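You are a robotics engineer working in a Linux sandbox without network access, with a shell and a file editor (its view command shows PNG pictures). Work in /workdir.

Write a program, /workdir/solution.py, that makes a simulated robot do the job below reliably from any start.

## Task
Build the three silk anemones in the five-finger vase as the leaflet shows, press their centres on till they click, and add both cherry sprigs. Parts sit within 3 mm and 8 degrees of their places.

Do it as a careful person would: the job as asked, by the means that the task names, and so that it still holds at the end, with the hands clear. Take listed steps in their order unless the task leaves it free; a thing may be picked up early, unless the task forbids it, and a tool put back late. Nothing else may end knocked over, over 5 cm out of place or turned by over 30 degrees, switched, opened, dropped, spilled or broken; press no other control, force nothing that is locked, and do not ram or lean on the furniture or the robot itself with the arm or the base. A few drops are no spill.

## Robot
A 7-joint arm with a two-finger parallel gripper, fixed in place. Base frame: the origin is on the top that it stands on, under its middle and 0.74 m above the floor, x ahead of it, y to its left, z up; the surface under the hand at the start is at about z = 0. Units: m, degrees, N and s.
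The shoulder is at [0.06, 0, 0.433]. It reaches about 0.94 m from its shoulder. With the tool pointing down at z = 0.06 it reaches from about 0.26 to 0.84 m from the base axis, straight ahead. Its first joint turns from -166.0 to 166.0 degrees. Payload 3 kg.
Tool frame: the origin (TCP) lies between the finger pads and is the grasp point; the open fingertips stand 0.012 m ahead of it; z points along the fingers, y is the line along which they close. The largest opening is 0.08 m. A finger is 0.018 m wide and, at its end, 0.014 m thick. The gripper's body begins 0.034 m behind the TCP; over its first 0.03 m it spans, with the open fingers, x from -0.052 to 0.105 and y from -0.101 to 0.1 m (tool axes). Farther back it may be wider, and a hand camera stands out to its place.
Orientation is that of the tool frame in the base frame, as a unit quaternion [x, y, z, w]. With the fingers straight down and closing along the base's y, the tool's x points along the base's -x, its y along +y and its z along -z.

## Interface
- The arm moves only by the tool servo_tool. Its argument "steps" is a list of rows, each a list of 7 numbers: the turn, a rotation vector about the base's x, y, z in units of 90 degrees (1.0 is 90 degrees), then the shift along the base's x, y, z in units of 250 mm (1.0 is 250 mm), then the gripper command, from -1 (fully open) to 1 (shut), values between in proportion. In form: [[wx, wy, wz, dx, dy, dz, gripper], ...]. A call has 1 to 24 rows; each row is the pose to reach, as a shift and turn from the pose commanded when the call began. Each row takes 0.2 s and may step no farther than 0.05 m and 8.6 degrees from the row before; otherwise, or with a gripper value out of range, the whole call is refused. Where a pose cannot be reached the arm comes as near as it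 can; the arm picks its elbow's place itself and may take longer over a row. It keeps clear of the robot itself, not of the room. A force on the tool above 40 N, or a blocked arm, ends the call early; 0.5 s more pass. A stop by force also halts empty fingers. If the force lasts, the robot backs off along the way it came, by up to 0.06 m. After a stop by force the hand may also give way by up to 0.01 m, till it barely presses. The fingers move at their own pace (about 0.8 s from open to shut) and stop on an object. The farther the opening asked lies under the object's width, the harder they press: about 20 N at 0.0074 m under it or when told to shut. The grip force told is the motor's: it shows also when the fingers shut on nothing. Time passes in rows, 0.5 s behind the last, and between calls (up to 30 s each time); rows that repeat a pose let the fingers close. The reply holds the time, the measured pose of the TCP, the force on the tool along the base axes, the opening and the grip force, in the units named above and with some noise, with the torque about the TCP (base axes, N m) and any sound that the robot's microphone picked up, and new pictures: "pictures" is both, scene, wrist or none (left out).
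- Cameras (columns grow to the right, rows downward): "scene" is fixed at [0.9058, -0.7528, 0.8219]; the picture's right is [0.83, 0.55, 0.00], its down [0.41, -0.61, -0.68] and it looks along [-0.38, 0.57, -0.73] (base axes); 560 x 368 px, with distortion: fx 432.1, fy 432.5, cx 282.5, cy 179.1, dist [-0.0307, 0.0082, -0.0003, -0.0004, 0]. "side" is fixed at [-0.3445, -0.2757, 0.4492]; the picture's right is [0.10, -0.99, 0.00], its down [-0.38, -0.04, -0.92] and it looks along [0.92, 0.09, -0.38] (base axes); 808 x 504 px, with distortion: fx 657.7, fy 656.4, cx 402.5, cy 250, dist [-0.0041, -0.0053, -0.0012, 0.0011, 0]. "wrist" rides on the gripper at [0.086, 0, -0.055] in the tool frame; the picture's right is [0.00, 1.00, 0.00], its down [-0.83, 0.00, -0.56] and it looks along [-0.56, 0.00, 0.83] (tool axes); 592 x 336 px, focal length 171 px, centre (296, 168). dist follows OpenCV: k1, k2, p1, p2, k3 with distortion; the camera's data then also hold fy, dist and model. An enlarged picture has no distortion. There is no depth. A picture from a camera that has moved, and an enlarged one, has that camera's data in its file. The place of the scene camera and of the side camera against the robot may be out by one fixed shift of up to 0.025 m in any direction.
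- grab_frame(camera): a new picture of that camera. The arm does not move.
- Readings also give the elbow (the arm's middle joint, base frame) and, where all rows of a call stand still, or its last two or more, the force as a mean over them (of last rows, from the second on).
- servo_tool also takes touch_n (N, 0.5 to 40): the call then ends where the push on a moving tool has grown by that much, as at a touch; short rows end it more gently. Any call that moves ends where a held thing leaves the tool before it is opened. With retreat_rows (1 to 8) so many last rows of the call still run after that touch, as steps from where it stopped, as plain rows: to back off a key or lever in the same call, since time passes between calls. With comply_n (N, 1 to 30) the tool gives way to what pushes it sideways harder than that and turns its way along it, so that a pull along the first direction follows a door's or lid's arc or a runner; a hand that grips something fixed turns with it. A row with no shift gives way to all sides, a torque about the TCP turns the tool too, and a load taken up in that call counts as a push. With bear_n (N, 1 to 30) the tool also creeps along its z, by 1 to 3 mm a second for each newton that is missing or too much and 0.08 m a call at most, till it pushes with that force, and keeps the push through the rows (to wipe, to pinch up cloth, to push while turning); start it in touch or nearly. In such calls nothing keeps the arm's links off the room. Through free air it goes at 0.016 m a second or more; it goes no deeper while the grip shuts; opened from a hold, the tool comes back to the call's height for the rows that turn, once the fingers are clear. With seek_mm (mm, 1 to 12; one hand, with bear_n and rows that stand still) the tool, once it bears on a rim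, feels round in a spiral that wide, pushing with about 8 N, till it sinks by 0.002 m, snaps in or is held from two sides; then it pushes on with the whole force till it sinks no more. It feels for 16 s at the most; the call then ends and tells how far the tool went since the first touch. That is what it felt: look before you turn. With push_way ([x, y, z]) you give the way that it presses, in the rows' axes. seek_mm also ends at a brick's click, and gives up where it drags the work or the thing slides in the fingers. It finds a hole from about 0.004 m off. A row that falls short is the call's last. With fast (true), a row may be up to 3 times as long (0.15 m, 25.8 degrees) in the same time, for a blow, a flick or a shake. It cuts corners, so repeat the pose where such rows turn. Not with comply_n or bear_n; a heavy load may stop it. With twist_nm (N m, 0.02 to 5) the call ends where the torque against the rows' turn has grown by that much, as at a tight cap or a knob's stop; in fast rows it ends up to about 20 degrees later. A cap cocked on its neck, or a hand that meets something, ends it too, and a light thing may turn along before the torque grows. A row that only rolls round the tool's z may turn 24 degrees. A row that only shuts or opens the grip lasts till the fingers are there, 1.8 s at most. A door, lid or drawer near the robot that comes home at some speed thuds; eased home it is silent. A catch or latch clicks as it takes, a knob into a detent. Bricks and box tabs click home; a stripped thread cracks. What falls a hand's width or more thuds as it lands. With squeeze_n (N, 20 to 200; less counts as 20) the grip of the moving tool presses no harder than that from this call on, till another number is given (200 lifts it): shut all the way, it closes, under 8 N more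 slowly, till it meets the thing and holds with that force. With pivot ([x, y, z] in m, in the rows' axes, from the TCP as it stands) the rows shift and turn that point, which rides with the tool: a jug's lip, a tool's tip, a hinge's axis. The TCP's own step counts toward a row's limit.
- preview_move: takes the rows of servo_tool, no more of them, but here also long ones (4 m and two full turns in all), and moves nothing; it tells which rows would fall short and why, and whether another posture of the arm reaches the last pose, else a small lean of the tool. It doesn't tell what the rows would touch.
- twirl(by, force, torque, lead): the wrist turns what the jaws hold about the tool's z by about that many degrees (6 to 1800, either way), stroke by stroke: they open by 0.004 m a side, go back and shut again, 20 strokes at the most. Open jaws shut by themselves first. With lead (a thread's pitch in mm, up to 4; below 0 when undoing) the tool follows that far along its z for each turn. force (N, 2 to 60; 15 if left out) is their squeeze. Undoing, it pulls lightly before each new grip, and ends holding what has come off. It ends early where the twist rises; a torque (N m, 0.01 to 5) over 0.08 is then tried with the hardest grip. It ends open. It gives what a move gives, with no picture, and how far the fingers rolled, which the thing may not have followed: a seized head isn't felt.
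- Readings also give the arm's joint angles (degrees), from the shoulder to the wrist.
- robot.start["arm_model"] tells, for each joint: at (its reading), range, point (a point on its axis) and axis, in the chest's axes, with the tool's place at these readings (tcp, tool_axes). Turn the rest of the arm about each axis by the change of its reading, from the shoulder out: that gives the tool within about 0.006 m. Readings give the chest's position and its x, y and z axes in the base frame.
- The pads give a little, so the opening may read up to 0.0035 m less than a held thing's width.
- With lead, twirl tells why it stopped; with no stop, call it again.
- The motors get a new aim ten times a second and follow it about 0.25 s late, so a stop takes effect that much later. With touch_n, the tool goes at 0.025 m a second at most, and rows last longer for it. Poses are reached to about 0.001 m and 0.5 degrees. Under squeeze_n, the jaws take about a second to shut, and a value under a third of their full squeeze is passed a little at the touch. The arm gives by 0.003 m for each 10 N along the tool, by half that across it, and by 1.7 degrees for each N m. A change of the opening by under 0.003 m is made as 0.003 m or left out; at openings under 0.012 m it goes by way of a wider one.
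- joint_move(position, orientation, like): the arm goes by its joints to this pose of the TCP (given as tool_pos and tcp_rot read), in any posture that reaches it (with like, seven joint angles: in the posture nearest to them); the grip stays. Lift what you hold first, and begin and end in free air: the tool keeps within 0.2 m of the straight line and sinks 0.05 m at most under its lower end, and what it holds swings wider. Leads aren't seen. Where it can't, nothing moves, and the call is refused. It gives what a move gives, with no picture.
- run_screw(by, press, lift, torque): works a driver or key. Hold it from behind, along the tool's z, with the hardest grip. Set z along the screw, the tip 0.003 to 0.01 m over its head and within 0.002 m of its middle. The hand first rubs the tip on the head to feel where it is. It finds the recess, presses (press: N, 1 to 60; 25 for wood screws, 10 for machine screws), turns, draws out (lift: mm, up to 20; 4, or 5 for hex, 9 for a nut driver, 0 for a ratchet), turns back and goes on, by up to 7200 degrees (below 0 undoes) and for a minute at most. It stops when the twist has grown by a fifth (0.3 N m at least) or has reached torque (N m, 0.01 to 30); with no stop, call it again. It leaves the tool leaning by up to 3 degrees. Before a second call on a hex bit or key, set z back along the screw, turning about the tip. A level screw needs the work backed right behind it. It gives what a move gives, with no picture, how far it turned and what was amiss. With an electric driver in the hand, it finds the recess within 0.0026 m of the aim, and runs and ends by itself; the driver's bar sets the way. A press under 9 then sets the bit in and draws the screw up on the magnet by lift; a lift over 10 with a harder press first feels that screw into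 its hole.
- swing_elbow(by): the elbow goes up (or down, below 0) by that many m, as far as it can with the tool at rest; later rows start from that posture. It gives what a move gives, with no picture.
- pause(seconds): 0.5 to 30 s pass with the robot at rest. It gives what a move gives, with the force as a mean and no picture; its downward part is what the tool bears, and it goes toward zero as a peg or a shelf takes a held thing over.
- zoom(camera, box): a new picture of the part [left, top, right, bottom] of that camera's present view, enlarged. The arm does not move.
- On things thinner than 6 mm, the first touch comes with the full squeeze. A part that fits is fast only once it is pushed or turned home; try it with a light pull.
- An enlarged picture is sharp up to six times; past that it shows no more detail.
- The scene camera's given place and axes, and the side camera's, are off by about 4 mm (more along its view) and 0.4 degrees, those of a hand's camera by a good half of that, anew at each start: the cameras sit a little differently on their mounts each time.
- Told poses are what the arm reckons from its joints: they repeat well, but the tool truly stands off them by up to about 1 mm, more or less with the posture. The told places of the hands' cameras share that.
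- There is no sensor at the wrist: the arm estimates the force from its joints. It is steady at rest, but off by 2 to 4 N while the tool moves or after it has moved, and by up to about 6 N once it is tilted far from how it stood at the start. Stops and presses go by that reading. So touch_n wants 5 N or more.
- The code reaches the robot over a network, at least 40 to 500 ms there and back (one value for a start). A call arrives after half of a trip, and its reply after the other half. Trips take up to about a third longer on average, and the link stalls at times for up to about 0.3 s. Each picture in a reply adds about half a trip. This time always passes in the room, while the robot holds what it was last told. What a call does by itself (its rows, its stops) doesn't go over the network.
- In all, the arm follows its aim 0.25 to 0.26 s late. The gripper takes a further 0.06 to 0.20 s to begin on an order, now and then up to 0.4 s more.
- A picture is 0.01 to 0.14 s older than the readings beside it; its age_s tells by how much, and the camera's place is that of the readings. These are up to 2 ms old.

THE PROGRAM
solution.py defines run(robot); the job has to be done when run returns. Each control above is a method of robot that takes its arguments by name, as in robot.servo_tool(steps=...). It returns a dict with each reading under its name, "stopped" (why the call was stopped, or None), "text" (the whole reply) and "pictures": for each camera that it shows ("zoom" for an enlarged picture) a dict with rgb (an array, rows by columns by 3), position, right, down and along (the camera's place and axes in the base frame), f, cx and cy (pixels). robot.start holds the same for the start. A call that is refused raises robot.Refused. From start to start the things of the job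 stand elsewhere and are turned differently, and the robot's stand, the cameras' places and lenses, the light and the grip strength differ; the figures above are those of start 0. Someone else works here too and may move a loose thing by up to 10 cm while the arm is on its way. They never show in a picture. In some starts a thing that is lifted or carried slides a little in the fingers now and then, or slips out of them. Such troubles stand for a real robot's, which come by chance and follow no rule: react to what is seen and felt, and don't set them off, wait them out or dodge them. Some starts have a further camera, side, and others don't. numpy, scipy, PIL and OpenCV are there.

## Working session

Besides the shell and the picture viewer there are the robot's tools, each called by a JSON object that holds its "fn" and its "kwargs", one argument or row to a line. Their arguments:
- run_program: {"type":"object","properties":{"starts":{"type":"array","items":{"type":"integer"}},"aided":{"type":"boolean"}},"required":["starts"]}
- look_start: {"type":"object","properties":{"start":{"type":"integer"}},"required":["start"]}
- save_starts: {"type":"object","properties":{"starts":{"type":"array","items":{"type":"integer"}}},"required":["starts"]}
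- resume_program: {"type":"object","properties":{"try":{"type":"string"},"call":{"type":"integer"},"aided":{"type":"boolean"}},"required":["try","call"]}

Start 0 reads:
clock: 0.0
tool_pos: [0.1907, -0.3861, 0.2693]
tcp_rot: [-0.002, 1.0, 0.0, 0.0]
contact_force: [0.0, 0.0, 0.0]
moment: [0.0, 0.0, 0.0]
grip_width: 0.08
gripper_force: 0.1
joint angles: [-71.2, -6.8, -0.1, 154.5, -0.1, 32.3, -71.4]
elbow: [0.0739, -0.042, 0.757]
chest position: [-0.0001, -0.0, 0.4331]
chest axes: [[1.0, -0.0002, 0.0], [0.0002, 1.0, 0.0], [0.0, 0.0, 1.0]]
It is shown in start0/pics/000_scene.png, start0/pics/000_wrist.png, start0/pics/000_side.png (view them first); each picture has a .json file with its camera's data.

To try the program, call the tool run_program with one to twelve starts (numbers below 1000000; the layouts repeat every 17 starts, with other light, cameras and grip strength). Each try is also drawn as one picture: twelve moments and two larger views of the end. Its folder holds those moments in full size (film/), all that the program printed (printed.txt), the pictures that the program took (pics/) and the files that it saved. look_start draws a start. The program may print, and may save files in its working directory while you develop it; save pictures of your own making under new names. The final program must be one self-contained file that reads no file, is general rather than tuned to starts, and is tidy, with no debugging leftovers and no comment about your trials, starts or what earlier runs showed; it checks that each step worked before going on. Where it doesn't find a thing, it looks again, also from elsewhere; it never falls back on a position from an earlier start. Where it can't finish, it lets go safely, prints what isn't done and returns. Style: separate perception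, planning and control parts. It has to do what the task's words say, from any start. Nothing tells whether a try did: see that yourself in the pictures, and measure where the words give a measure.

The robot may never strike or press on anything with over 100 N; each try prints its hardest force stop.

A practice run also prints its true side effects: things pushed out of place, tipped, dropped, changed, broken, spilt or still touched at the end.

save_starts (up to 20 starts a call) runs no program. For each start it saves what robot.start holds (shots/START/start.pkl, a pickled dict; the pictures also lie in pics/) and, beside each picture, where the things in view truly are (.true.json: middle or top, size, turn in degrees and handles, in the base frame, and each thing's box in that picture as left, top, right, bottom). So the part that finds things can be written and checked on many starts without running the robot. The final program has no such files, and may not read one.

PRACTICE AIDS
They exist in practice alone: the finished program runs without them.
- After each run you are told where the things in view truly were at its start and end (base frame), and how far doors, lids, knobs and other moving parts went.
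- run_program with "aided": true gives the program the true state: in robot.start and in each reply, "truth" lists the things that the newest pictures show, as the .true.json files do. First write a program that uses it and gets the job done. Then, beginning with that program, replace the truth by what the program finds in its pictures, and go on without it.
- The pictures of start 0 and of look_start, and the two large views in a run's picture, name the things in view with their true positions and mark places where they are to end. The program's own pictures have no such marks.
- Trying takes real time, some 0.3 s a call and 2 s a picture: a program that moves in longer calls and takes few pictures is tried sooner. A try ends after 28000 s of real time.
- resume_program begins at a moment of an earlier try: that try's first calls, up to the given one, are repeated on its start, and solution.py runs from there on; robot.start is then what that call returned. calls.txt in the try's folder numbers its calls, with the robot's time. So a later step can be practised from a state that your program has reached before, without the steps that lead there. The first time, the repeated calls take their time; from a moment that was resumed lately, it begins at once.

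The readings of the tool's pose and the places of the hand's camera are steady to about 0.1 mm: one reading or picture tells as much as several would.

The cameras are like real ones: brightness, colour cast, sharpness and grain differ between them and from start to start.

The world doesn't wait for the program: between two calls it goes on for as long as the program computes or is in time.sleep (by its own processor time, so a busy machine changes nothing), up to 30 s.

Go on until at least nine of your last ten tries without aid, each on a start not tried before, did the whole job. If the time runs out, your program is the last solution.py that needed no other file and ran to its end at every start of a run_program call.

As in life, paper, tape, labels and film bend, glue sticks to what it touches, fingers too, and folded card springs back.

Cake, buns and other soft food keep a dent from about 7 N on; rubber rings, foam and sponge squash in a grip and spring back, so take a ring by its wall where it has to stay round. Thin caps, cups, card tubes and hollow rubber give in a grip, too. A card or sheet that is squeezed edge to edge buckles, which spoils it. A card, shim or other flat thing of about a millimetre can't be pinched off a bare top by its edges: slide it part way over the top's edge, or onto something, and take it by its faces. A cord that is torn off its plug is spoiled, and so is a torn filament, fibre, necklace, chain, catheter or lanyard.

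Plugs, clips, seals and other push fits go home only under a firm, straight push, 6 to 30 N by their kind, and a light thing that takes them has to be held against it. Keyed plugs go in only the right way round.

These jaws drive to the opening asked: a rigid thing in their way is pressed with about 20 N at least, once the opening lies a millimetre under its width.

```bash
cd /workdir; ls -laR . | head -50; cat start0/pics/*.json; nproc; free -g; python3 -V; pip list 2>/dev/null
```

```text
.:
total 16
drwxr-xr-x  4 agent agent 4096 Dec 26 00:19 .
drwxr-xr-x 22 root  root  4096 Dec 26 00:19 ..
drwxr-xr-x  2 agent agent 4096 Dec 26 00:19 pics
drwxr-xr-x  3 agent agent 4096 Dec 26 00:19 start0

./pics:
total 8
drwxr-xr-x 2 agent agent 4096 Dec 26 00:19 .
drwxr-xr-x 4 agent agent 4096 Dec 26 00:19 ..

./start0:
total 12
drwxr-xr-x 3 agent agent 4096 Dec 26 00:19 .
drwxr-xr-x 4 agent agent 4096 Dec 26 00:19 ..
drwxr-xr-x 2 agent agent 4096 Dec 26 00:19 pics

./start0/pics:
total 1076
drwxr-xr-x 2 agent agent   4096 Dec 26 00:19 .
drwxr-xr-x 3 agent agent   4096 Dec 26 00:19 ..
-rw-r--r-- 1 agent agent    278 Jan  1  1970 000_scene.json
-rw-r--r-- 1 agent agent 306666 Jan  1  1970 000_scene.png
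-rw-r--r-- 1 agent agent    278 Jan  1  1970 000_side.json
-rw-r--r-- 1 agent agent 510841 Jan  1  1970 000_side.png
-rw-r--r-- 1 agent agent    193 Jan  1  1970 000_wrist.json
-rw-r--r-- 1 agent agent 258895 Jan  1  1970 000_wrist.png
{"position": [0.9058, -0.7528, 0.8219], "right": [0.8323, 0.5543, 0.0], "down": [0.4062, -0.6099, -0.6805], "along": [-0.3772, 0.5664, -0.7328], "f": 432.1, "cx": 282.5, "cy": 179.1, "fy": 432.5, "dist": [-0.0307, 0.0082, -0.0003, -0.0004, 0], "model": "radial", "age_s": 0.041}{"position": [-0.3445, -0.2757, 0.4492], "right": [0.0995, -0.995, 0.0], "down": [-0.3821, -0.0382, -0.9233], "along": [0.9188, 0.0919, -0.384], "f": 657.7, "cx": 402.5, "cy": 250.0, "fy": 656.4, "dist": [-0.0041, -0.0053, -0.0012, 0.0011, 0], "model": "radial", "age_s": 0.072}{"position": [0.1045, -0.3862, 0.3239], "right": [-0.0041, 1.0, 0.0], "down": [0.8271, 0.0033, 0.5619], "along": [0.5619, 0.0024, -0.8272], "f": 170.8, "cx": 296.0, "cy": 168.0, "age_s": 0.035}2
               total        used        free      shared  buff/cache   available
Mem:               3           0           3           0           0           3
Swap:              0           0           0
Python 3.13.15
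```

View /workdir/start0/pics/000_scene.png

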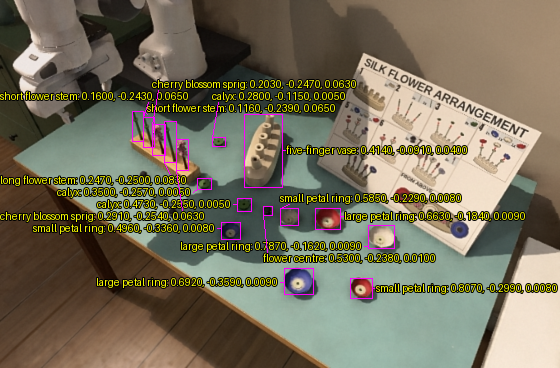

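View /workdir/start0/pics/000_wrist.png

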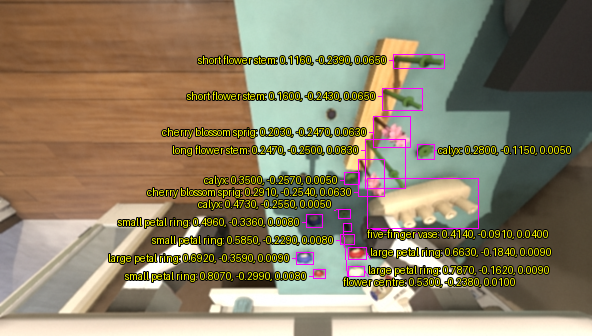

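View /workdir/start0/pics/000_side.png

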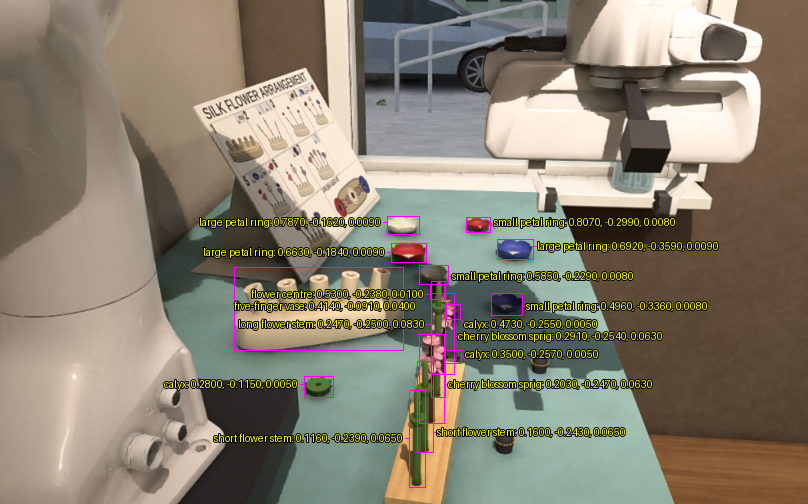

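{"fn": "save_starts", "kwargs": {
  "starts": [0,1,2,3,4,5,6,7,8,9,10,11,12,13,14,15,16]
}}

```text
shots/0: start.pkl, pics/000_scene.true.json, pics/000_wrist.true.json, pics/000_side.true.json
shots/1: start.pkl, pics/000_scene.true.json, pics/000_wrist.true.json, pics/000_side.true.json
shots/2: start.pkl, pics/000_scene.true.json, pics/000_wrist.true.json, pics/000_side.true.json
shots/3: start.pkl, pics/000_scene.true.json, pics/000_wrist.true.json, pics/000_side.true.json
shots/4: start.pkl, pics/000_scene.true.json, pics/000_wrist.true.json, pics/000_side.true.json
shots/5: start.pkl, pics/000_scene.true.json, pics/000_wrist.true.json, pics/000_side.true.json
shots/6: start.pkl, pics/000_scene.true.json, pics/000_wrist.true.json, pics/000_side.true.json
shots/7: start.pkl, pics/000_scene.true.json, pics/000_wrist.true.json, pics/000_side.true.json
shots/8: start.pkl, pics/000_scene.true.json, pics/000_wrist.true.json, pics/000_side.true.json
shots/9: start.pkl, pics/000_scene.true.json, pics/000_wrist.true.json, pics/000_side.true.json
shots/10: start.pkl, pics/000_scene.true.json, pics/000_wrist.true.json, pics/000_side.true.json
shots/11: start.pkl, pics/000_scene.true.json, pics/000_wrist.true.json, pics/000_side.true.json
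shots/12: start.pkl, pics/000_scene.true.json, pics/000_wrist.true.json, pics/000_side.true.json
shots/13: start.pkl, pics/000_scene.true.json, pics/000_wrist.true.json, pics/000_side.true.json
shots/14: start.pkl, pics/000_scene.true.json, pics/000_wrist.true.json, pics/000_side.true.json
shots/15: start.pkl, pics/000_scene.true.json, pics/000_wrist.true.json, pics/000_side.true.json
shots/16: start.pkl, pics/000_scene.true.json, pics/000_wrist.true.json, pics/000_side.true.json
```

```bash
cd /workdir; python3 -c "
import numpy, scipy, cv2, PIL; print(numpy.__version__, scipy.__version__, cv2.__version__, PIL.__version__)
try:
    import matplotlib; print('mpl')
except Exception as e: print(e)
"; ls; ls shots/0 shots/0/pics; which gcc g++ cc
```

```text
2.3.5 1.16.1 4.12.0 12.3.0
No module named 'matplotlib'
pics
shots
start0
shots/0:
pics
start.pkl

shots/0/pics:
000_scene.json
000_scene.png
000_scene.true.json
000_side.json
000_side.png
000_side.true.json
000_wrist.json
000_wrist.png
000_wrist.true.jsonwhich: no gcc in (/usr/local/sbin:/usr/local/bin:/usr/sbin:/usr/bin:/sbin:/bin)
which: no g++ in (/usr/local/sbin:/usr/local/bin:/usr/sbin:/usr/bin:/sbin:/bin)
which: no cc in (/usr/local/sbin:/usr/local/bin:/usr/sbin:/usr/bin:/sbin:/bin)
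```

```bash
cd /workdir; cat shots/0/pics/000_scene.true.json; echo; python3 -c "
import pickle
s=pickle.load(open('shots/0/start.pkl','rb'))
for k,v in s.items():
    if k=='pictures':
        for c,p in v.items(): print(c,{a:(b.shape if hasattr(b,'shape') else b) for a,b in p.items()})
    else: print(k,':',v)
"
```

```text
{"time_s": 0.0, "things": [{"name": "five-finger vase", "centre": [0.414, -0.091, 0.04], "size": [0.22, 0.076, 0.08], "yaw": 113.0, "tilt": 0, "foot_top_z": [0.0, 0.08], "box": [244, 114, 282, 187]}, {"name": "short flower stem", "centre": [0.116, -0.239, 0.065], "size": [0.014, 0.014, 0.118], "yaw": -5.0, "tilt": 0, "foot_top_z": [0.006, 0.124], "box": [132, 111, 143, 141]}, {"name": "calyx", "centre": [0.28, -0.115, 0.005], "size": [0.028, 0.028, 0.01], "yaw": -140.0, "tilt": 0, "foot_top_z": [0.0, 0.01], "box": [212, 137, 225, 146]}, {"name": "large petal ring", "centre": [0.663, -0.184, 0.009], "size": [0.061, 0.058, 0.018], "yaw": -86.0, "tilt": 0, "foot_top_z": [0.0, 0.018], "box": [315, 208, 340, 229]}, {"name": "small petal ring", "centre": [0.807, -0.299, 0.008], "size": [0.046, 0.044, 0.016], "yaw": -158.0, "tilt": 0, "foot_top_z": [0.0, 0.016], "box": [350, 278, 372, 298]}, {"name": "long flower stem", "centre": [0.247, -0.25, 0.083], "size": [0.014, 0.014, 0.154], "yaw": -5.0, "tilt": 0, "foot_top_z": [0.006, 0.16], "box": [164, 121, 176, 162]}, {"name": "calyx", "centre": [0.473, -0.255, 0.005], "size": [0.028, 0.028, 0.01], "yaw": -57.0, "tilt": 0, "foot_top_z": [0.0, 0.01], "box": [237, 198, 251, 211]}, {"name": "large petal ring", "centre": [0.787, -0.162, 0.009], "size": [0.061, 0.058, 0.018], "yaw": 142.0, "tilt": 0, "foot_top_z": [0.0, 0.018], "box": [368, 225, 394, 248]}, {"name": "small petal ring", "centre": [0.585, -0.229, 0.008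], "size": [0.046, 0.044, 0.016], "yaw": 93.0, "tilt": 0, "foot_top_z": [0.0, 0.016], "box": [280, 208, 298, 225]}, {"name": "short flower stem", "centre": [0.16, -0.243, 0.065], "size": [0.014, 0.014, 0.118], "yaw": -5.0, "tilt": 0, "foot_top_z": [0.006, 0.124], "box": [143, 117, 154, 147]}, {"name": "calyx", "centre": [0.35, -0.257, 0.005], "size": [0.028, 0.028, 0.01], "yaw": 139.0, "tilt": 0, "foot_top_z": [0.0, 0.01], "box": [197, 178, 211, 189]}, {"name": "large petal ring", "centre": [0.692, -0.359, 0.009], "size": [0.061, 0.058, 0.018], "yaw": 139.0, "tilt": 0, "foot_top_z": [0.0, 0.018], "box": [284, 268, 313, 294]}, {"name": "small petal ring", "centre": [0.496, -0.336, 0.008], "size": [0.046, 0.044, 0.016], "yaw": 37.0, "tilt": 0, "foot_top_z": [0.0, 0.016], "box": [221, 222, 240, 239]}, {"name": "cherry blossom sprig", "centre": [0.291, -0.254, 0.063], "size": [0.019, 0.019, 0.114], "yaw": -5.0, "tilt": 0, "foot_top_z": [0.006, 0.12], "box": [176, 139, 188, 170]}, {"name": "cherry blossom sprig", "centre": [0.203, -0.247, 0.063], "size": [0.019, 0.019, 0.114], "yaw": -5.0, "tilt": 0, "foot_top_z": [0.006, 0.12], "box": [152, 124, 165, 155]}, {"name": "flower centre", "centre": [0.53, -0.238, 0.01], "size": [0.018, 0.018, 0.02], "yaw": 74.0, "tilt": 0, "foot_top_z": [0.0, 0.02], "box": [263, 206, 272, 215]}]}
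stopped : None
text : clock: 0.0
tool_pos: [0.1907, -0.3861, 0.2693]
tcp_rot: [-0.002, 1.0, 0.0, 0.0]
contact_force: [0.0, 0.0, 0.0]
moment: [0.0, 0.0, 0.0]
grip_width: 0.08
gripper_force: 0.1
joint angles: [-71.2, -6.8, -0.1, 154.5, -0.1, 32.3, -71.4]
elbow: [0.0739, -0.042, 0.757]
chest position: [-0.0001, -0.0, 0.4331]
chest axes: [[1.0, -0.0002, 0.0], [0.0002, 1.0, 0.0], [0.0, 0.0, 1.0]]
clock : 0.0
tool_pos : [0.1907, -0.3861, 0.2693]
tcp_rot : [-0.002, 1.0, 0.0, 0.0]
contact_force : [0.0, 0.0, 0.0]
moment : [0.0, 0.0, 0.0]
grip_width : 0.08
gripper_force : 0.1
joint angles : [-71.2, -6.8, -0.1, 154.5, -0.1, 32.3, -71.4]
elbow : [0.0739, -0.042, 0.757]
chest position : [-0.0001, -0.0, 0.4331]
chest axes : [[1.0, -0.0002, 0.0], [0.0002, 1.0, 0.0], [0.0, 0.0, 1.0]]
scene {'position': (3,), 'right': (3,), 'down': (3,), 'along': (3,), 'f': 432.1, 'cx': 282.5, 'cy': 179.1, 'fy': 432.5, 'dist': (5,), 'model': 'radial', 'age_s': 0.041, 'rgb': (368, 560, 3)}
wrist {'position': (3,), 'right': (3,), 'down': (3,), 'along': (3,), 'f': 170.8, 'cx': 296.0, 'cy': 168.0, 'age_s': 0.035, 'rgb': (336, 592, 3)}
side {'position': (3,), 'right': (3,), 'down': (3,), 'along': (3,), 'f': 657.7, 'cx': 402.5, 'cy': 250.0, 'fy': 656.4, 'dist': (5,), 'model': 'radial', 'age_s': 0.072, 'rgb': (504, 808, 3)}
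arm_model : {'at': [-71.21, -6.83, -0.05, 154.48, -0.11, 32.33, -71.38], 'range': [[-164.0, 164.0], [-99.0, 99.0], [-164.0, 164.0], [6.0, 174.0], [-164.0, 164.0], [-33.0, 179.0], [-209.0, 119.0]], 'point': [[0.06, 0.0, 0.0], [0.06, 0.0, 0.0], [0.0479, 0.0356, 0.3138], [0.0742, -0.042, 0.3236], [0.1626, -0.3026, 0.0434], [0.1626, -0.3026, 0.0434], [0.191, -0.3859, -0.0636]], 'axis': [[0.0, 0.0, 1.0], [0.9467, 0.3221, 0.0], [-0.0383, 0.1125, 0.9929], [0.947, 0.3212, 0.0001], [0.172, -0.5067, -0.8448], [0.9465, 0.3227, -0.0009], [-0.0008, -0.0006, -1.0]], 'slides': [False, False, False, False, False, False, False], 'tcp': [0.1909, -0.386, -0.1636], 'tool_axes': [[-1.0, -0.0037, 0.0008], [-0.0037, 1.0, -0.0006], [-0.0008, -0.0006, -1.0]]}
```

```bash
cd /workdir; mkdir -p dev; python3 -c "
import cv2,numpy as np
ims=[cv2.imread(f'shots/{i}/pics/000_scene.png') for i in range(17)]
print([i.shape for i in ims])
ims=[cv2.resize(i,(560,368)) for i in ims]
for k,i in enumerate(ims): cv2.putText(i,str(k),(5,25),0,1,(0,255,255),2)
ims.append(ims[0]*0)
cv2.imwrite('dev/scenes_a.png',np.vstack([np.hstack(ims[r*3:r*3+3]) for r in range(3)]))
cv2.imwrite('dev/scenes_b.png',np.vstack([np.hstack(ims[9+r*3:9+r*3+3]) for r in range(3)]))
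"
```

```text
[(368, 560, 3), (368, 560, 3), (368, 560, 3), (368, 560, 3), (368, 560, 3), (368, 560, 3), (368, 560, 3), (368, 560, 3), (368, 560, 3), (368, 560, 3), (368, 560, 3), (368, 560, 3), (368, 560, 3), (368, 560, 3), (368, 560, 3), (368, 560, 3), (368, 560, 3)]
```

View /workdir/dev/scenes_a.png

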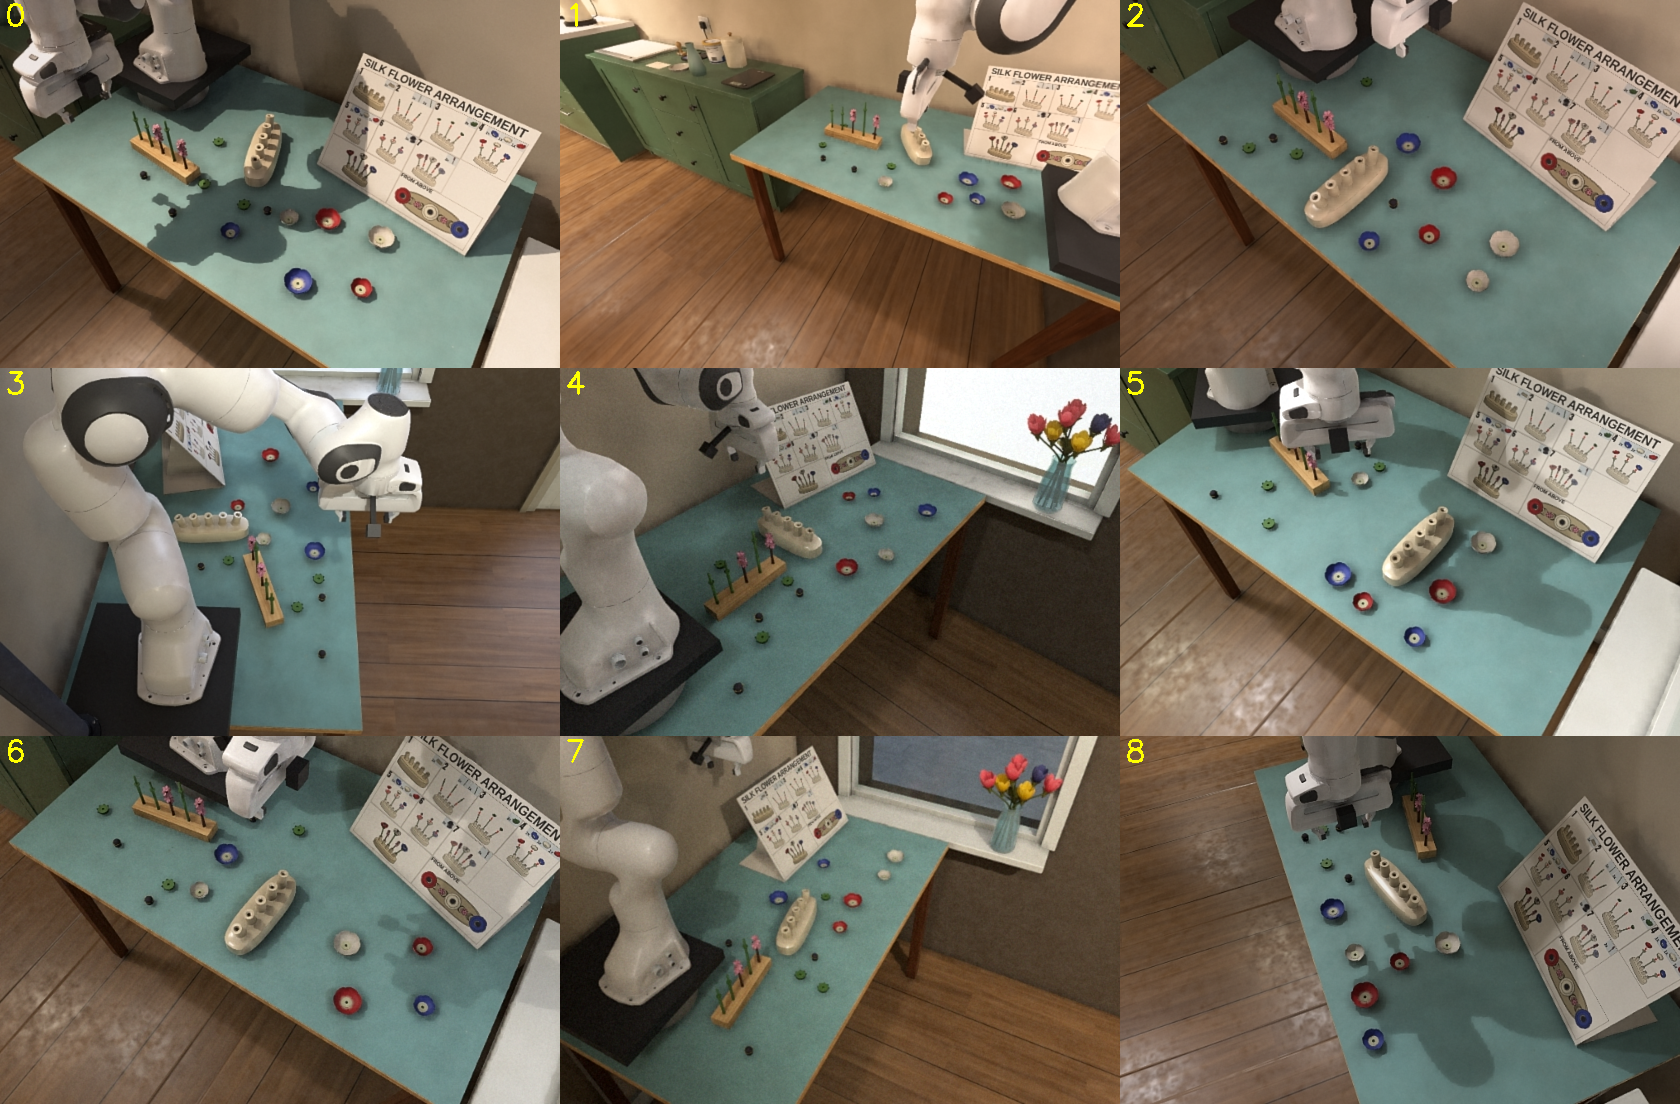

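View /workdir/dev/scenes_b.png

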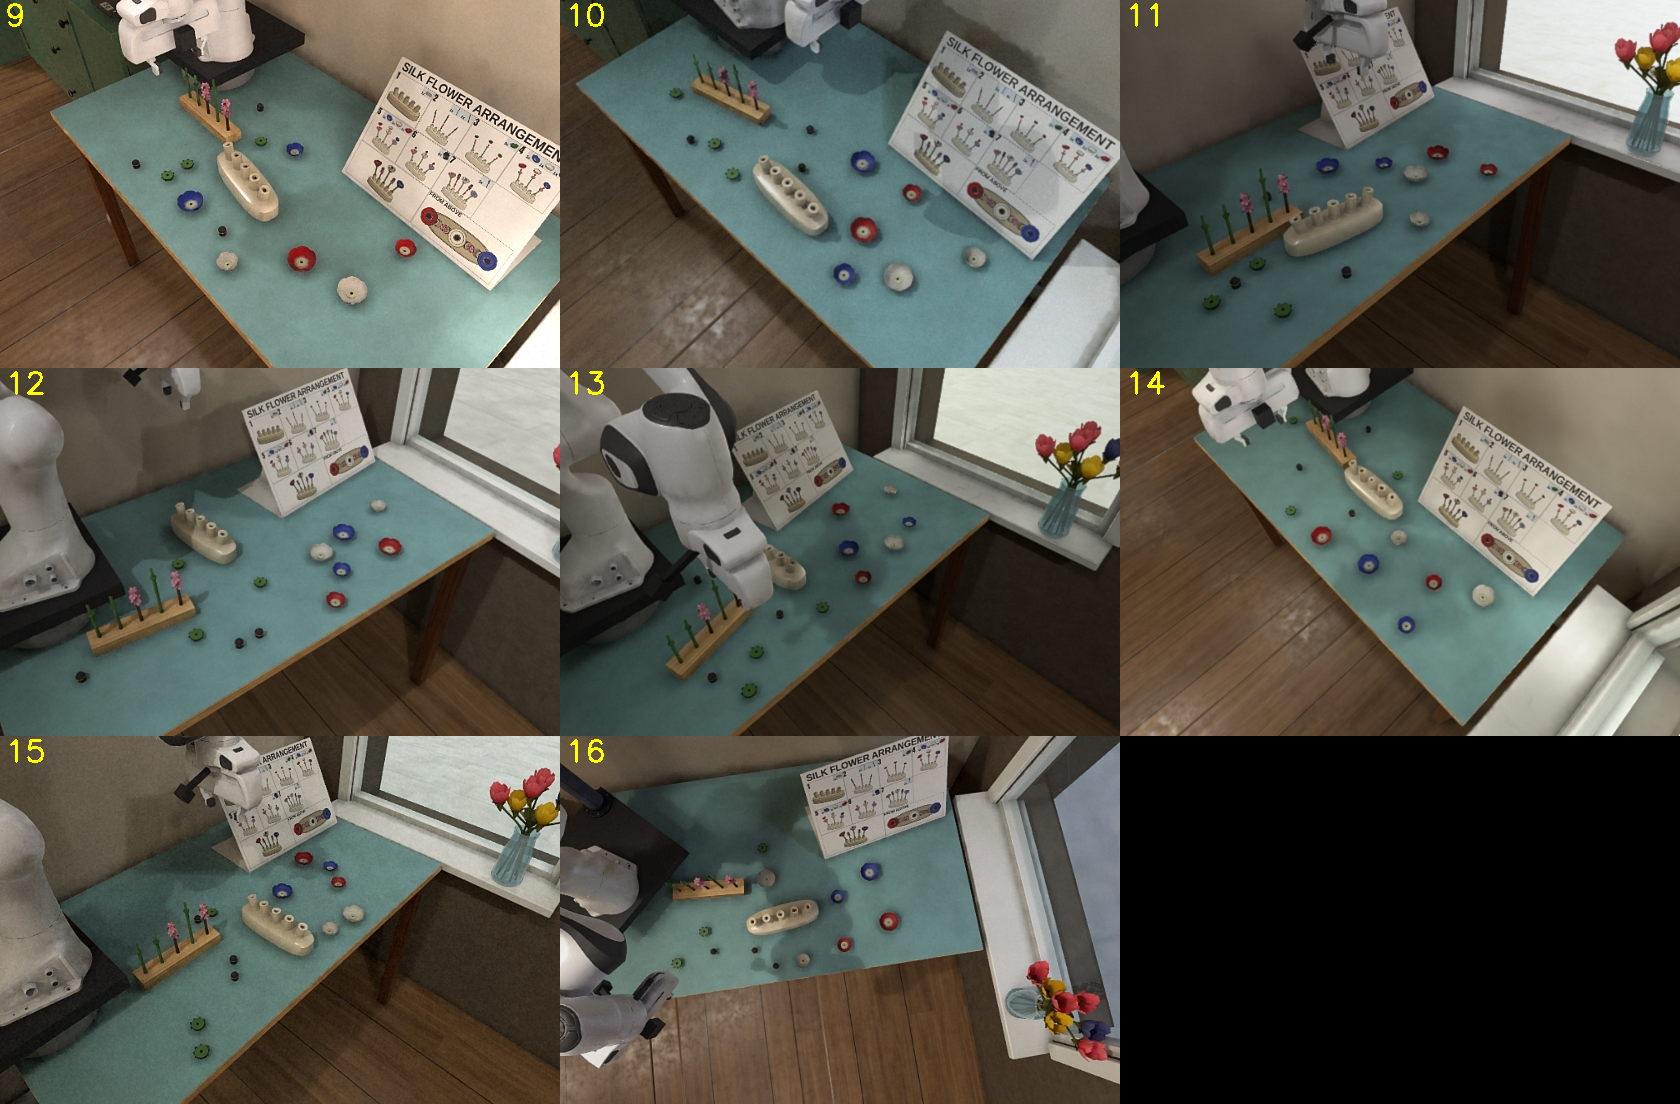

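```bash
cd /workdir; cat > dev/truth.py <<'E'
import json,glob,pickle,sys
def truth(i):
    T={}
    for f in glob.glob(f'/workdir/shots/{i}/pics/*.true.json'):
        for t in json.load(open(f))['things']:
            T[(t['name'],tuple(t.get('centre',t.get('top',[0]))))]=t
    return list(T.values())
if __name__=='__main__':
  for i in range(17):
    s=pickle.load(open(f'/workdir/shots/{i}/start.pkl','rb'))
    print('==',i,s['tool_pos'],s['tcp_rot'],s['chest position'],s['joint angles'], 'wf',s['pictures']['wrist']['f'], s['pictures']['wrist']['rgb'].shape)
    T=sorted(truth(i),key=lambda t:t['name'])
    print('  ','; '.join(f"{t['name'][:11]} {t['centre'][0]:.2f},{t['centre'][1]:.2f}"+(f",z{t['centre'][2]} yaw{t['yaw']}" if 'vase' in t['name'] or 'long' in t['name'] else '') for t in T))
E
python3 dev/truth.py
```

```text
== 0 [0.1907, -0.3861, 0.2693] [-0.002, 1.0, 0.0, 0.0] [-0.0001, -0.0, 0.4331] [-71.2, -6.8, -0.1, 154.5, -0.1, 32.3, -71.4] wf 170.8 (336, 592, 3)
   calyx 0.28,-0.12; calyx 0.47,-0.26; calyx 0.35,-0.26; cherry blos 0.29,-0.25; cherry blos 0.20,-0.25; five-finger 0.41,-0.09,z0.04 yaw113.0; flower cent 0.53,-0.24; large petal 0.66,-0.18; large petal 0.79,-0.16; large petal 0.69,-0.36; long flower 0.25,-0.25,z0.083 yaw-5.0; short flowe 0.12,-0.24; short flowe 0.16,-0.24; small petal 0.81,-0.30; small petal 0.58,-0.23; small petal 0.50,-0.34
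== 1 [0.4877, 0.1138, 0.2776] [0.002, 1.0, 0.0, -0.001] [-0.0002, 0.0001, 0.4329] [13.8, -2.7, 1.1, 147.8, 0.2, 35.0, 14.9] wf 170.8 (336, 592, 3)
   calyx 0.83,-0.02; calyx 0.82,-0.18; calyx 0.56,-0.02; cherry blos 0.66,-0.12; cherry blos 0.75,-0.12; five-finger 0.53,-0.18,z0.04 yaw122.0; flower cent 0.78,0.05; large petal 0.21,-0.12; large petal 0.20,0.01; large petal 0.33,-0.07; long flower 0.71,-0.12,z0.083 yaw180.0; short flowe 0.84,-0.12; short flowe 0.80,-0.12; small petal 0.37,0.05; small petal 0.55,0.06; small petal 0.29,0.01
== 2 [0.4407, -0.1042, 0.3396] [0.001, 1.0, 0.0, -0.001] [0.0001, -0.0001, 0.4331] [2.0, -19.7, -17.8, 153.5, -8.3, 45.7, -8.9] wf 170.8 (336, 592, 3)
   calyx 0.23,-0.28; calyx 0.13,-0.34; calyx 0.18,-0.00; cherry blos 0.28,-0.21; cherry blos 0.19,-0.21; five-finger 0.39,-0.28,z0.04 yaw-91.0; flower cent 0.49,-0.24; large petal 0.53,-0.12; large petal 0.73,-0.17; large petal 0.41,-0.09; long flower 0.23,-0.21,z0.083 yaw-3.0; short flowe 0.10,-0.20; short flowe 0.15,-0.20; small petal 0.60,-0.25; small petal 0.73,-0.27; small petal 0.52,-0.34
== 3 [0.2364, -0.4007, 0.3411] [0.0, 1.0, 0.0, 0.0] [0.0, -0.0001, 0.433] [-66.2, -11.4, 0.0, 146.0, 0.0, 45.3, -66.2] wf 170.8 (336, 592, 3)
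   calyx 0.30,-0.32; calyx 0.35,-0.07; calyx 0.21,-0.27; cherry blos 0.34,-0.14; cherry blos 0.26,-0.17; five-finger 0.45,-0.01,z0.04 yaw95.0; flower cent 0.33,0.00; large petal 0.78,-0.17; large petal 0.55,-0.21; large petal 0.39,-0.31; long flower 0.30,-0.16,z0.083 yaw20.0; short flowe 0.18,-0.20; short flowe 0.22,-0.19; small petal 0.55,-0.08; small petal 0.42,-0.17; small petal 0.64,-0.31
== 4 [0.4534, 0.1106, 0.2671] [0.0, 1.0, 0.0, 0.0] [-0.0001, 0.0001, 0.4331] [12.8, -6.3, 3.0, 154.3, 0.6, 32.0, 15.2] wf 170.8 (336, 592, 3)
   calyx 0.33,0.14; calyx 0.40,-0.05; calyx 0.24,-0.13; cherry blos 0.41,0.01; cherry blos 0.32,0.01; five-finger 0.52,0.07,z0.04 yaw-89.0; flower cent 0.39,-0.10; large petal 0.53,-0.13; large petal 0.74,-0.07; large petal 0.88,-0.17; long flower 0.37,0.01,z0.083 yaw0.0; short flowe 0.23,0.01; short flowe 0.28,0.01; small petal 0.80,0.07; small petal 0.64,-0.19; small petal 0.87,0.02
== 5 [0.5027, 0.2471, 0.2839] [-0.001, 1.0, 0.0, 0.001] [0.0, -0.0001, 0.4331] [29.2, 5.9, -0.1, 135.5, -0.1, 38.6, 29.1] wf 170.8 (336, 592, 3)
   calyx 0.32,0.04; calyx 0.44,0.05; calyx 0.30,0.33; cherry blos 0.33,0.17; cherry blos 0.26,0.13; five-finger 0.57,0.39,z0.04 yaw-49.0; flower cent 0.33,-0.09; large petal 0.69,0.42; large petal 0.58,0.54; large petal 0.61,0.20; long flower 0.30,0.15,z0.083 yaw30.0; short flowe 0.18,0.08; short flowe 0.22,0.10; small petal 0.69,0.25; small petal 0.34,0.28; small petal 0.78,0.34
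== 6 [0.364, -0.2516, 0.3592] [0.001, 1.0, 0.001, 0.0] [0.0001, 0.0001, 0.4328] [-39.9, -21.0, 0.3, 152.2, 0.2, 48.8, -39.7] wf 170.8 (336, 592, 3)
   calyx 0.31,-0.06; calyx -0.16,-0.27; calyx 0.13,-0.36; cherry blos 0.11,-0.18; cherry blos 0.02,-0.19; five-finger 0.36,-0.31,z0.04 yaw-93.0; flower cent 0.19,-0.09; large petal 0.62,-0.38; large petal 0.56,-0.27; large petal 0.20,-0.22; long flower 0.06,-0.19,z0.083 yaw7.0; short flowe -0.07,-0.21; short flowe -0.02,-0.20; small petal 0.70,-0.19; small petal 0.20,-0.33; small petal 0.76,-0.31
== 7 [0.5406, 0.1144, 0.3646] [0.0, 1.0, 0.0, 0.0] [-0.0, -0.0001, 0.433] [10.7, -4.4, 2.7, 134.2, 0.3, 50.1, 13.1] wf 170.8 (336, 592, 3)
   calyx 0.22,-0.38; calyx 0.53,-0.21; calyx 0.23,-0.30; cherry blos 0.20,-0.19; cherry blos 0.12,-0.20; five-finger 0.38,-0.20,z0.04 yaw11.0; flower cent 0.23,-0.06; large petal 0.55,-0.30; large petal 0.82,-0.33; large petal 0.46,-0.09; long flower 0.16,-0.20,z0.083 yaw5.0; short flowe 0.03,-0.21; short flowe 0.07,-0.20; small petal 0.43,-0.32; small petal 0.71,-0.34; small petal 0.67,-0.13
== 8 [0.4463, -0.1796, 0.2556] [-0.001, 1.0, 0.0, 0.001] [0.0, -0.0003, 0.4331] [-24.9, -1.9, 0.0, 151.4, 0.0, 30.4, -25.0] wf 170.8 (336, 592, 3)
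   calyx 0.31,-0.21; calyx 0.10,-0.15; calyx 0.18,-0.19; cherry blos 0.36,0.04; cherry blos 0.27,0.06; five-finger 0.46,-0.08,z0.04 yaw13.0; flower cent 0.38,-0.17; large petal 0.70,-0.24; large petal 0.64,-0.02; large petal 0.46,-0.24; long flower 0.32,0.05,z0.083 yaw-10.0; short flowe 0.19,0.08; short flowe 0.23,0.07; small petal 0.65,-0.14; small petal 0.59,-0.23; small petal 0.79,-0.26
== 9 [0.3097, -0.2916, 0.3129] [0.0, 1.0, 0.0, -0.001] [0.0001, -0.0002, 0.4331] [-49.3, -17.3, -0.1, 157.0, -0.1, 40.4, -49.4] wf 170.8 (336, 592, 3)
   calyx 0.28,-0.36; calyx 0.28,-0.30; calyx 0.34,-0.12; cherry blos 0.27,-0.16; cherry blos 0.18,-0.16; five-finger 0.44,-0.24,z0.04 yaw-9.0; flower cent 0.23,-0.03; large petal 0.67,-0.28; large petal 0.79,-0.26; large petal 0.39,-0.37; long flower 0.22,-0.16,z0.083 yaw-1.0; short flowe 0.09,-0.16; short flowe 0.14,-0.16; small petal 0.80,-0.10; small petal 0.58,-0.40; small petal 0.42,-0.07
== 10 [0.4407, -0.1301, 0.3347] [0.0, 1.0, 0.0, 0.0] [-0.0, 0.0001, 0.4332] [0.9, -17.9, -20.3, 152.5, -8.7, 44.7, -12.2] wf 170.8 (336, 592, 3)
   calyx 0.34,-0.37; calyx 0.04,-0.31; calyx 0.24,-0.34; cherry blos 0.25,-0.21; cherry blos 0.16,-0.23; five-finger 0.48,-0.33,z0.04 yaw-4.0; flower cent 0.44,-0.25; large petal 0.66,-0.27; large petal 0.78,-0.31; large petal 0.54,-0.14; long flower 0.20,-0.22,z0.083 yaw12.0; short flowe 0.08,-0.25; short flowe 0.12,-0.24; small petal 0.68,-0.13; small petal 0.87,-0.16; small petal 0.69,-0.38
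== 11 [0.4881, -0.2292, 0.3231] [0.001, 1.0, 0.0, 0.0] [0.0001, -0.0001, 0.433] [-28.0, -1.7, -0.2, 138.1, 0.0, 43.6, -28.1] wf 170.8 (336, 592, 3)
   calyx 0.10,-0.28; calyx 0.20,-0.26; calyx 0.17,-0.39; cherry blos 0.33,-0.19; cherry blos 0.24,-0.19; five-finger 0.37,-0.29,z0.04 yaw168.0; flower cent 0.15,-0.27; large petal 0.75,-0.26; large petal 0.64,-0.28; large petal 0.52,-0.10; long flower 0.28,-0.19,z0.083 yaw0.0; short flowe 0.15,-0.19; short flowe 0.20,-0.19; small petal 0.78,-0.41; small petal 0.51,-0.40; small petal 0.62,-0.19
== 12 [0.4321, 0.128, 0.3365] [0.0, 1.0, 0.0, 0.0] [0.0001, -0.0001, 0.433] [17.5, -18.7, 1.5, 154.0, 0.7, 44.6, 18.4] wf 170.8 (336, 592, 3)
   calyx 0.23,-0.27; calyx 0.30,-0.05; calyx 0.43,-0.22; cherry blos 0.24,-0.19; cherry blos 0.15,-0.18; five-finger 0.39,-0.00,z0.04 yaw-79.0; flower cent 0.34,-0.34; large petal 0.76,-0.31; large petal 0.60,-0.22; large petal 0.70,-0.20; long flower 0.20,-0.18,z0.083 yaw-6.0; short flowe 0.07,-0.17; short flowe 0.11,-0.17; small petal 0.53,-0.36; small petal 0.86,-0.17; small petal 0.61,-0.30
== 13 [0.1384, -0.417, 0.2998] [0.0, 1.0, 0.0, 0.0] [-0.0, 0.0001, 0.4329] [-78.7, -8.6, -0.6, 150.5, -0.1, 38.1, -79.2] wf 170.8 (336, 592, 3)
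   calyx 0.36,-0.37; calyx 0.17,-0.36; calyx 0.11,-0.43; cherry blos 0.21,-0.24; cherry blos 0.13,-0.26; five-finger 0.36,-0.18,z0.04 yaw97.0; flower cent 0.19,-0.08; large petal 0.67,-0.13; large petal 0.66,-0.35; large petal 0.55,-0.28; long flower 0.17,-0.25,z0.083 yaw14.0; short flowe 0.04,-0.28; short flowe 0.08,-0.27; small petal 0.50,-0.38; small petal 0.86,-0.17; small petal 0.77,-0.32
== 14 [0.2865, -0.3917, 0.331] [0.0, 1.0, 0.0, 0.0] [0.0001, -0.0001, 0.4331] [-58.5, -7.8, -1.5, 143.9, -0.3, 43.9, -59.7] wf 170.8 (336, 592, 3)
   calyx -0.02,-0.19; calyx 0.39,-0.10; calyx 0.27,-0.41; cherry blos 0.24,-0.17; cherry blos 0.15,-0.16; five-finger 0.39,-0.20,z0.04 yaw-180.0; flower cent 0.19,-0.03; large petal 0.40,-0.40; large petal 0.83,-0.21; large petal 0.56,-0.36; long flower 0.20,-0.17,z0.083 yaw-6.0; short flowe 0.06,-0.15; short flowe 0.11,-0.16; small petal 0.72,-0.27; small petal 0.56,-0.25; small petal 0.75,-0.40
== 15 [0.4778, -0.0834, 0.3305] [0.0, 1.0, 0.0, 0.0] [-0.0, 0.0003, 0.433] [5.6, -12.7, -17.2, 148.6, -5.4, 43.7, -7.2] wf 170.8 (336, 592, 3)
   calyx 0.20,-0.27; calyx 0.17,-0.32; calyx 0.45,-0.02; cherry blos 0.38,-0.09; cherry blos 0.29,-0.09; five-finger 0.52,-0.20,z0.04 yaw92.0; flower cent 0.34,-0.23; large petal 0.80,-0.04; large petal 0.70,-0.31; large petal 0.64,-0.10; long flower 0.33,-0.09,z0.083 yaw-2.0; short flowe 0.20,-0.09; short flowe 0.25,-0.09; small petal 0.78,-0.20; small petal 0.61,-0.30; small petal 0.83,-0.13
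== 16 [0.4549, -0.1148, 0.3233] [0.001, 1.0, 0.001, -0.001] [0.0, 0.0001, 0.4329] [17.4, -16.6, -34.7, 151.3, -13.6, 43.3, -6.0] wf 170.8 (336, 592, 3)
   calyx 0.29,0.37; calyx 0.31,0.05; calyx 0.31,-0.07; cherry blos 0.31,0.22; cherry blos 0.24,0.16; five-finger 0.48,0.23,z0.04 yaw-128.0; flower cent 0.47,0.10; large petal 0.75,0.41; large petal 0.36,0.30; large petal 0.61,0.51; long flower 0.28,0.19,z0.083 yaw41.0; short flowe 0.18,0.11; short flowe 0.21,0.14; small petal 0.69,0.27; small petal 0.61,0.16; small petal 0.58,0.38
```

```bash
cd /workdir; cat > solution.py <<'E'
import numpy as np, cv2
def run(robot):
    def z(cam,box,name):
        r=robot.zoom(camera=cam,box=box)
        p=r['pictures']['zoom']
        print(name,{k:(v.shape if k=='rgb' else v) for k,v in p.items()}, r['text'][:600])
        cv2.imwrite(name+'.png',p['rgb'][:,:,::-1])
    z('scene',[330,0,560,240],'l0')
    z('scene',[350,10,460,100],'l1')
    z('scene',[440,50,560,150],'l2')
    z('scene',[340,80,440,160],'l3')
    z('scene',[400,130,520,235],'l4')
    z('scene',[175,135,285,235],'v')
    z('scene',[145,70,245,165],'r')
    z('scene',[230,120,400,300],'p')
    z('wrist',[200,100,400,250],'w')
E
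```

```text
(no output)
```

{"fn": "run_program", "kwargs": {
  "starts": [2],
  "aided": true
}}

```text
start 2: the program ran to its end; ended at 5 s after 9 calls; force stops 0; side effects: none; picture: runs/002_start2/film.png
truly, at the start (base frame, m): five-finger vase middle [0.394, -0.279, 0.04], turned -91.0 degrees; short flower stem middle [0.103, -0.203, 0.065], turned -3.0 degrees; calyx middle [0.229, -0.283, 0.005], turned 49.0 degrees; large petal ring middle [0.532, -0.12, 0.009], turned -122.0 degrees; small petal ring middle [0.597, -0.25, 0.008], turned 172.0 degrees; long flower stem middle [0.235, -0.21, 0.083], turned -3.0 degrees; calyx middle [0.13, -0.344, 0.005], turned -156.0 degrees; large petal ring middle [0.726, -0.169, 0.009], turned -130.0 degrees; small petal ring middle [0.732, -0.269, 0.008], turned -138.0 degrees; short flower stem middle [0.147, -0.205, 0.065], turned -3.0 degrees; calyx middle [0.185, -0.002, 0.005], turned 78.0 degrees; large petal ring middle [0.407, -0.093, 0.009], turned 93.0 degrees; small petal ring middle [0.515, -0.341, 0.008], turned 140.0 degrees; cherry blossom sprig middle [0.279, -0.212, 0.063], turned -3.0 degrees; cherry blossom sprig middle [0.191, -0.208, 0.063], turned -3.0 degrees; flower centre middle [0.49, -0.239, 0.01], turned -149.0 degrees
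truly, at the end (base frame, m): five-finger vase middle [0.394, -0.279, 0.04], turned -91.0 degrees; short flower stem middle [0.103, -0.203, 0.065], turned -3.0 degrees; calyx middle [0.229, -0.283, 0.005], turned 49.0 degrees; large petal ring middle [0.532, -0.12, 0.009], turned -122.0 degrees; small petal ring middle [0.597, -0.25, 0.008], turned 172.0 degrees; long flower stem middle [0.235, -0.21, 0.083], turned -3.0 degrees; calyx middle [0.13, -0.344, 0.005], turned -156.0 degrees; large petal ring middle [0.726, -0.169, 0.009], turned -130.0 degrees; small petal ring middle [0.732, -0.269, 0.008], turned -138.0 degrees; short flower stem middle [0.147, -0.205, 0.065], turned -3.0 degrees; calyx middle [0.185, -0.002, 0.005], turned 78.0 degrees; large petal ring middle [0.407, -0.093, 0.009], turned 93.0 degrees; small petal ring middle [0.515, -0.341, 0.008], turned 140.0 degrees; cherry blossom sprig middle [0.279, -0.212, 0.063], turned -3.0 degrees; cherry blossom sprig middle [0.191, -0.208, 0.063], turned -3.0 degrees; flower centre middle [0.49, -0.239, 0.01], turned -149.0 degrees
0, 3)} 1.52 times; it has an f, cx and cy of its own
l1 {'position': array([ 0.8848, -0.6489,  0.8878]), 'right': array([0.7505, 0.6609, 0.    ]), 'down': array([ 0.5347, -0.6072, -0.5877]), 'along': array([-0.3884,  0.4411, -0.8091]), 'f': 1965.7, 'cx': -219.8, 'cy': 690.0, 'age_s': 0.09, 'rgb': (369, 560, 3)} 4.05 times; it has an f, cx and cy of its own
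l2 {'position': array([ 0.8848, -0.6489,  0.8878]), 'right': array([0.7505, 0.6609, 0.    ]), 'down': array([ 0.5347, -0.6072, -0.5877]), 'along': array([-0.3884,  0.4411, -0.8091]), 'f': 1767.7, 'cx': -504.2, 'cy': 475.4, 'age_s': 0.11, 'rgb': (369, 560, 3)} 3.65 times; it has an f, cx and cy of its own
l3 {'position': array([ 0.8848, -0.6489,  0.8878]), 'right': array([0.7505, 0.6609, 0.    ]), 'down': array([ 0.5347, -0.6072, -0.5877]), 'along': array([-0.3884,  0.4411, -0.8091]), 'f': 2225.1, 'cx': -215.4, 'cy': 456.5, 'age_s': 0.097, 'rgb': (369, 560, 3)} 4.59 times; it has an f, cx and cy of its own
l4 {'position': array([ 0.8848, -0.6489,  0.8878]), 'right': array([0.7505, 0.6609, 0.    ]), 'down': array([ 0.5347, -0.6072, -0.5877]), 'along': array([-0.3884,  0.4411, -0.8091]), 'f': 1691.5, 'cx': -343.2, 'cy': 172.3, 'age_s': 0.118, 'rgb': (369, 560, 3)} 3.49 times; it has an f, cx and cy of its own
v {'position': array([ 0.8848, -0.6489,  0.8878]), 'right': array([0.7505, 0.6609, 0.    ]), 'down': array([ 0.5347, -0.6072, -0.5877]), 'along': array([-0.3884,  0.4411, -0.8091]), 'f': 1788.3, 'cx': 473.9, 'cy': 162.6, 'age_s': 0.102, 'rgb': (369, 560, 3)} 3.69 times; it has an f, cx and cy of its own
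r {'position': array([ 0.8848, -0.6489,  0.8878]), 'right': array([0.7505, 0.6609, 0.    ]), 'down': array([ 0.5347, -0.6072, -0.5877]), 'along': array([-0.3884,  0.4411, -0.8091]), 'f': 1878.5, 'cx': 619.8, 'cy': 423.6, 'age_s': 0.085, 'rgb': (369, 560, 3)} 3.87 times; it has an f, cx and cy of its own
p {'position': array([ 0.8848, -0.6489,  0.8878]), 'right': array([0.7505, 0.6609, 0.    ]), 'down': array([ 0.5347, -0.6072, -0.5877]), 'along': array([-0.3884,  0.4411, -0.8091]), 'f': 991.5, 'cx': 213.1, 'cy': 121.0, 'age_s': 0.112, 'rgb': (369, 560, 3)} 2.05 times; it has an f, cx and cy of its own
w {'position': array([ 0.3553, -0.1034,  0.3942]), 'right': array([ 0.0019,  1.    , -0.0011]), 'down': array([ 0.8268, -0.0009,  0.5626]), 'along': array([ 0.5626, -0.0019, -0.8268]), 'f': 382.6, 'cx': 287.0, 'cy': 152.3, 'age_s': 0.099, 'rgb': (336, 592, 3)} 2.24 times; it has an f, cx and cy of its own
```

```bash
cd /workdir; ls runs/002_start2 runs/002_start2/*/; cd runs/002_start2; python3 -c "
import cv2,numpy as np,glob,os
d='.' if os.path.exists('l0.png') else 'files'
ims=[cv2.resize(cv2.imread(f'{d}/{n}.png'),(560,369)) for n in 'l0 l1 l2 l3 l4 v r p w'.split()]
cv2.imwrite('/workdir/dev/m.png',np.vstack([np.hstack(ims[r*3:r*3+3]) for r in range(3)]))"
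```

```text
runs/002_start2:
calls.txt
film
film.png
l0.png
l1.png
l2.png
l3.png
l4.png
p.png
pics
printed.txt
r.png
solution.py
v.png
w.png

runs/002_start2/film/:
00_0s.png
01_0s.png
02_0s.png
03_0s.png
04_0s.png
05_0s.png
06_5s.png
07_5s.png
08_5s.png
09_5s.png
10_5s.png
11_5s.png

runs/002_start2/pics/:
000_scene.json
000_scene.png
000_side.json
000_side.png
000_wrist.json
000_wrist.png
001_zoom.json
001_zoom.png
002_zoom.json
002_zoom.png
003_zoom.json
003_zoom.png
004_zoom.json
004_zoom.png
005_zoom.json
005_zoom.png
006_zoom.json
006_zoom.png
007_zoom.json
007_zoom.png
008_zoom.json
008_zoom.png
009_zoom.json
009_zoom.png
```

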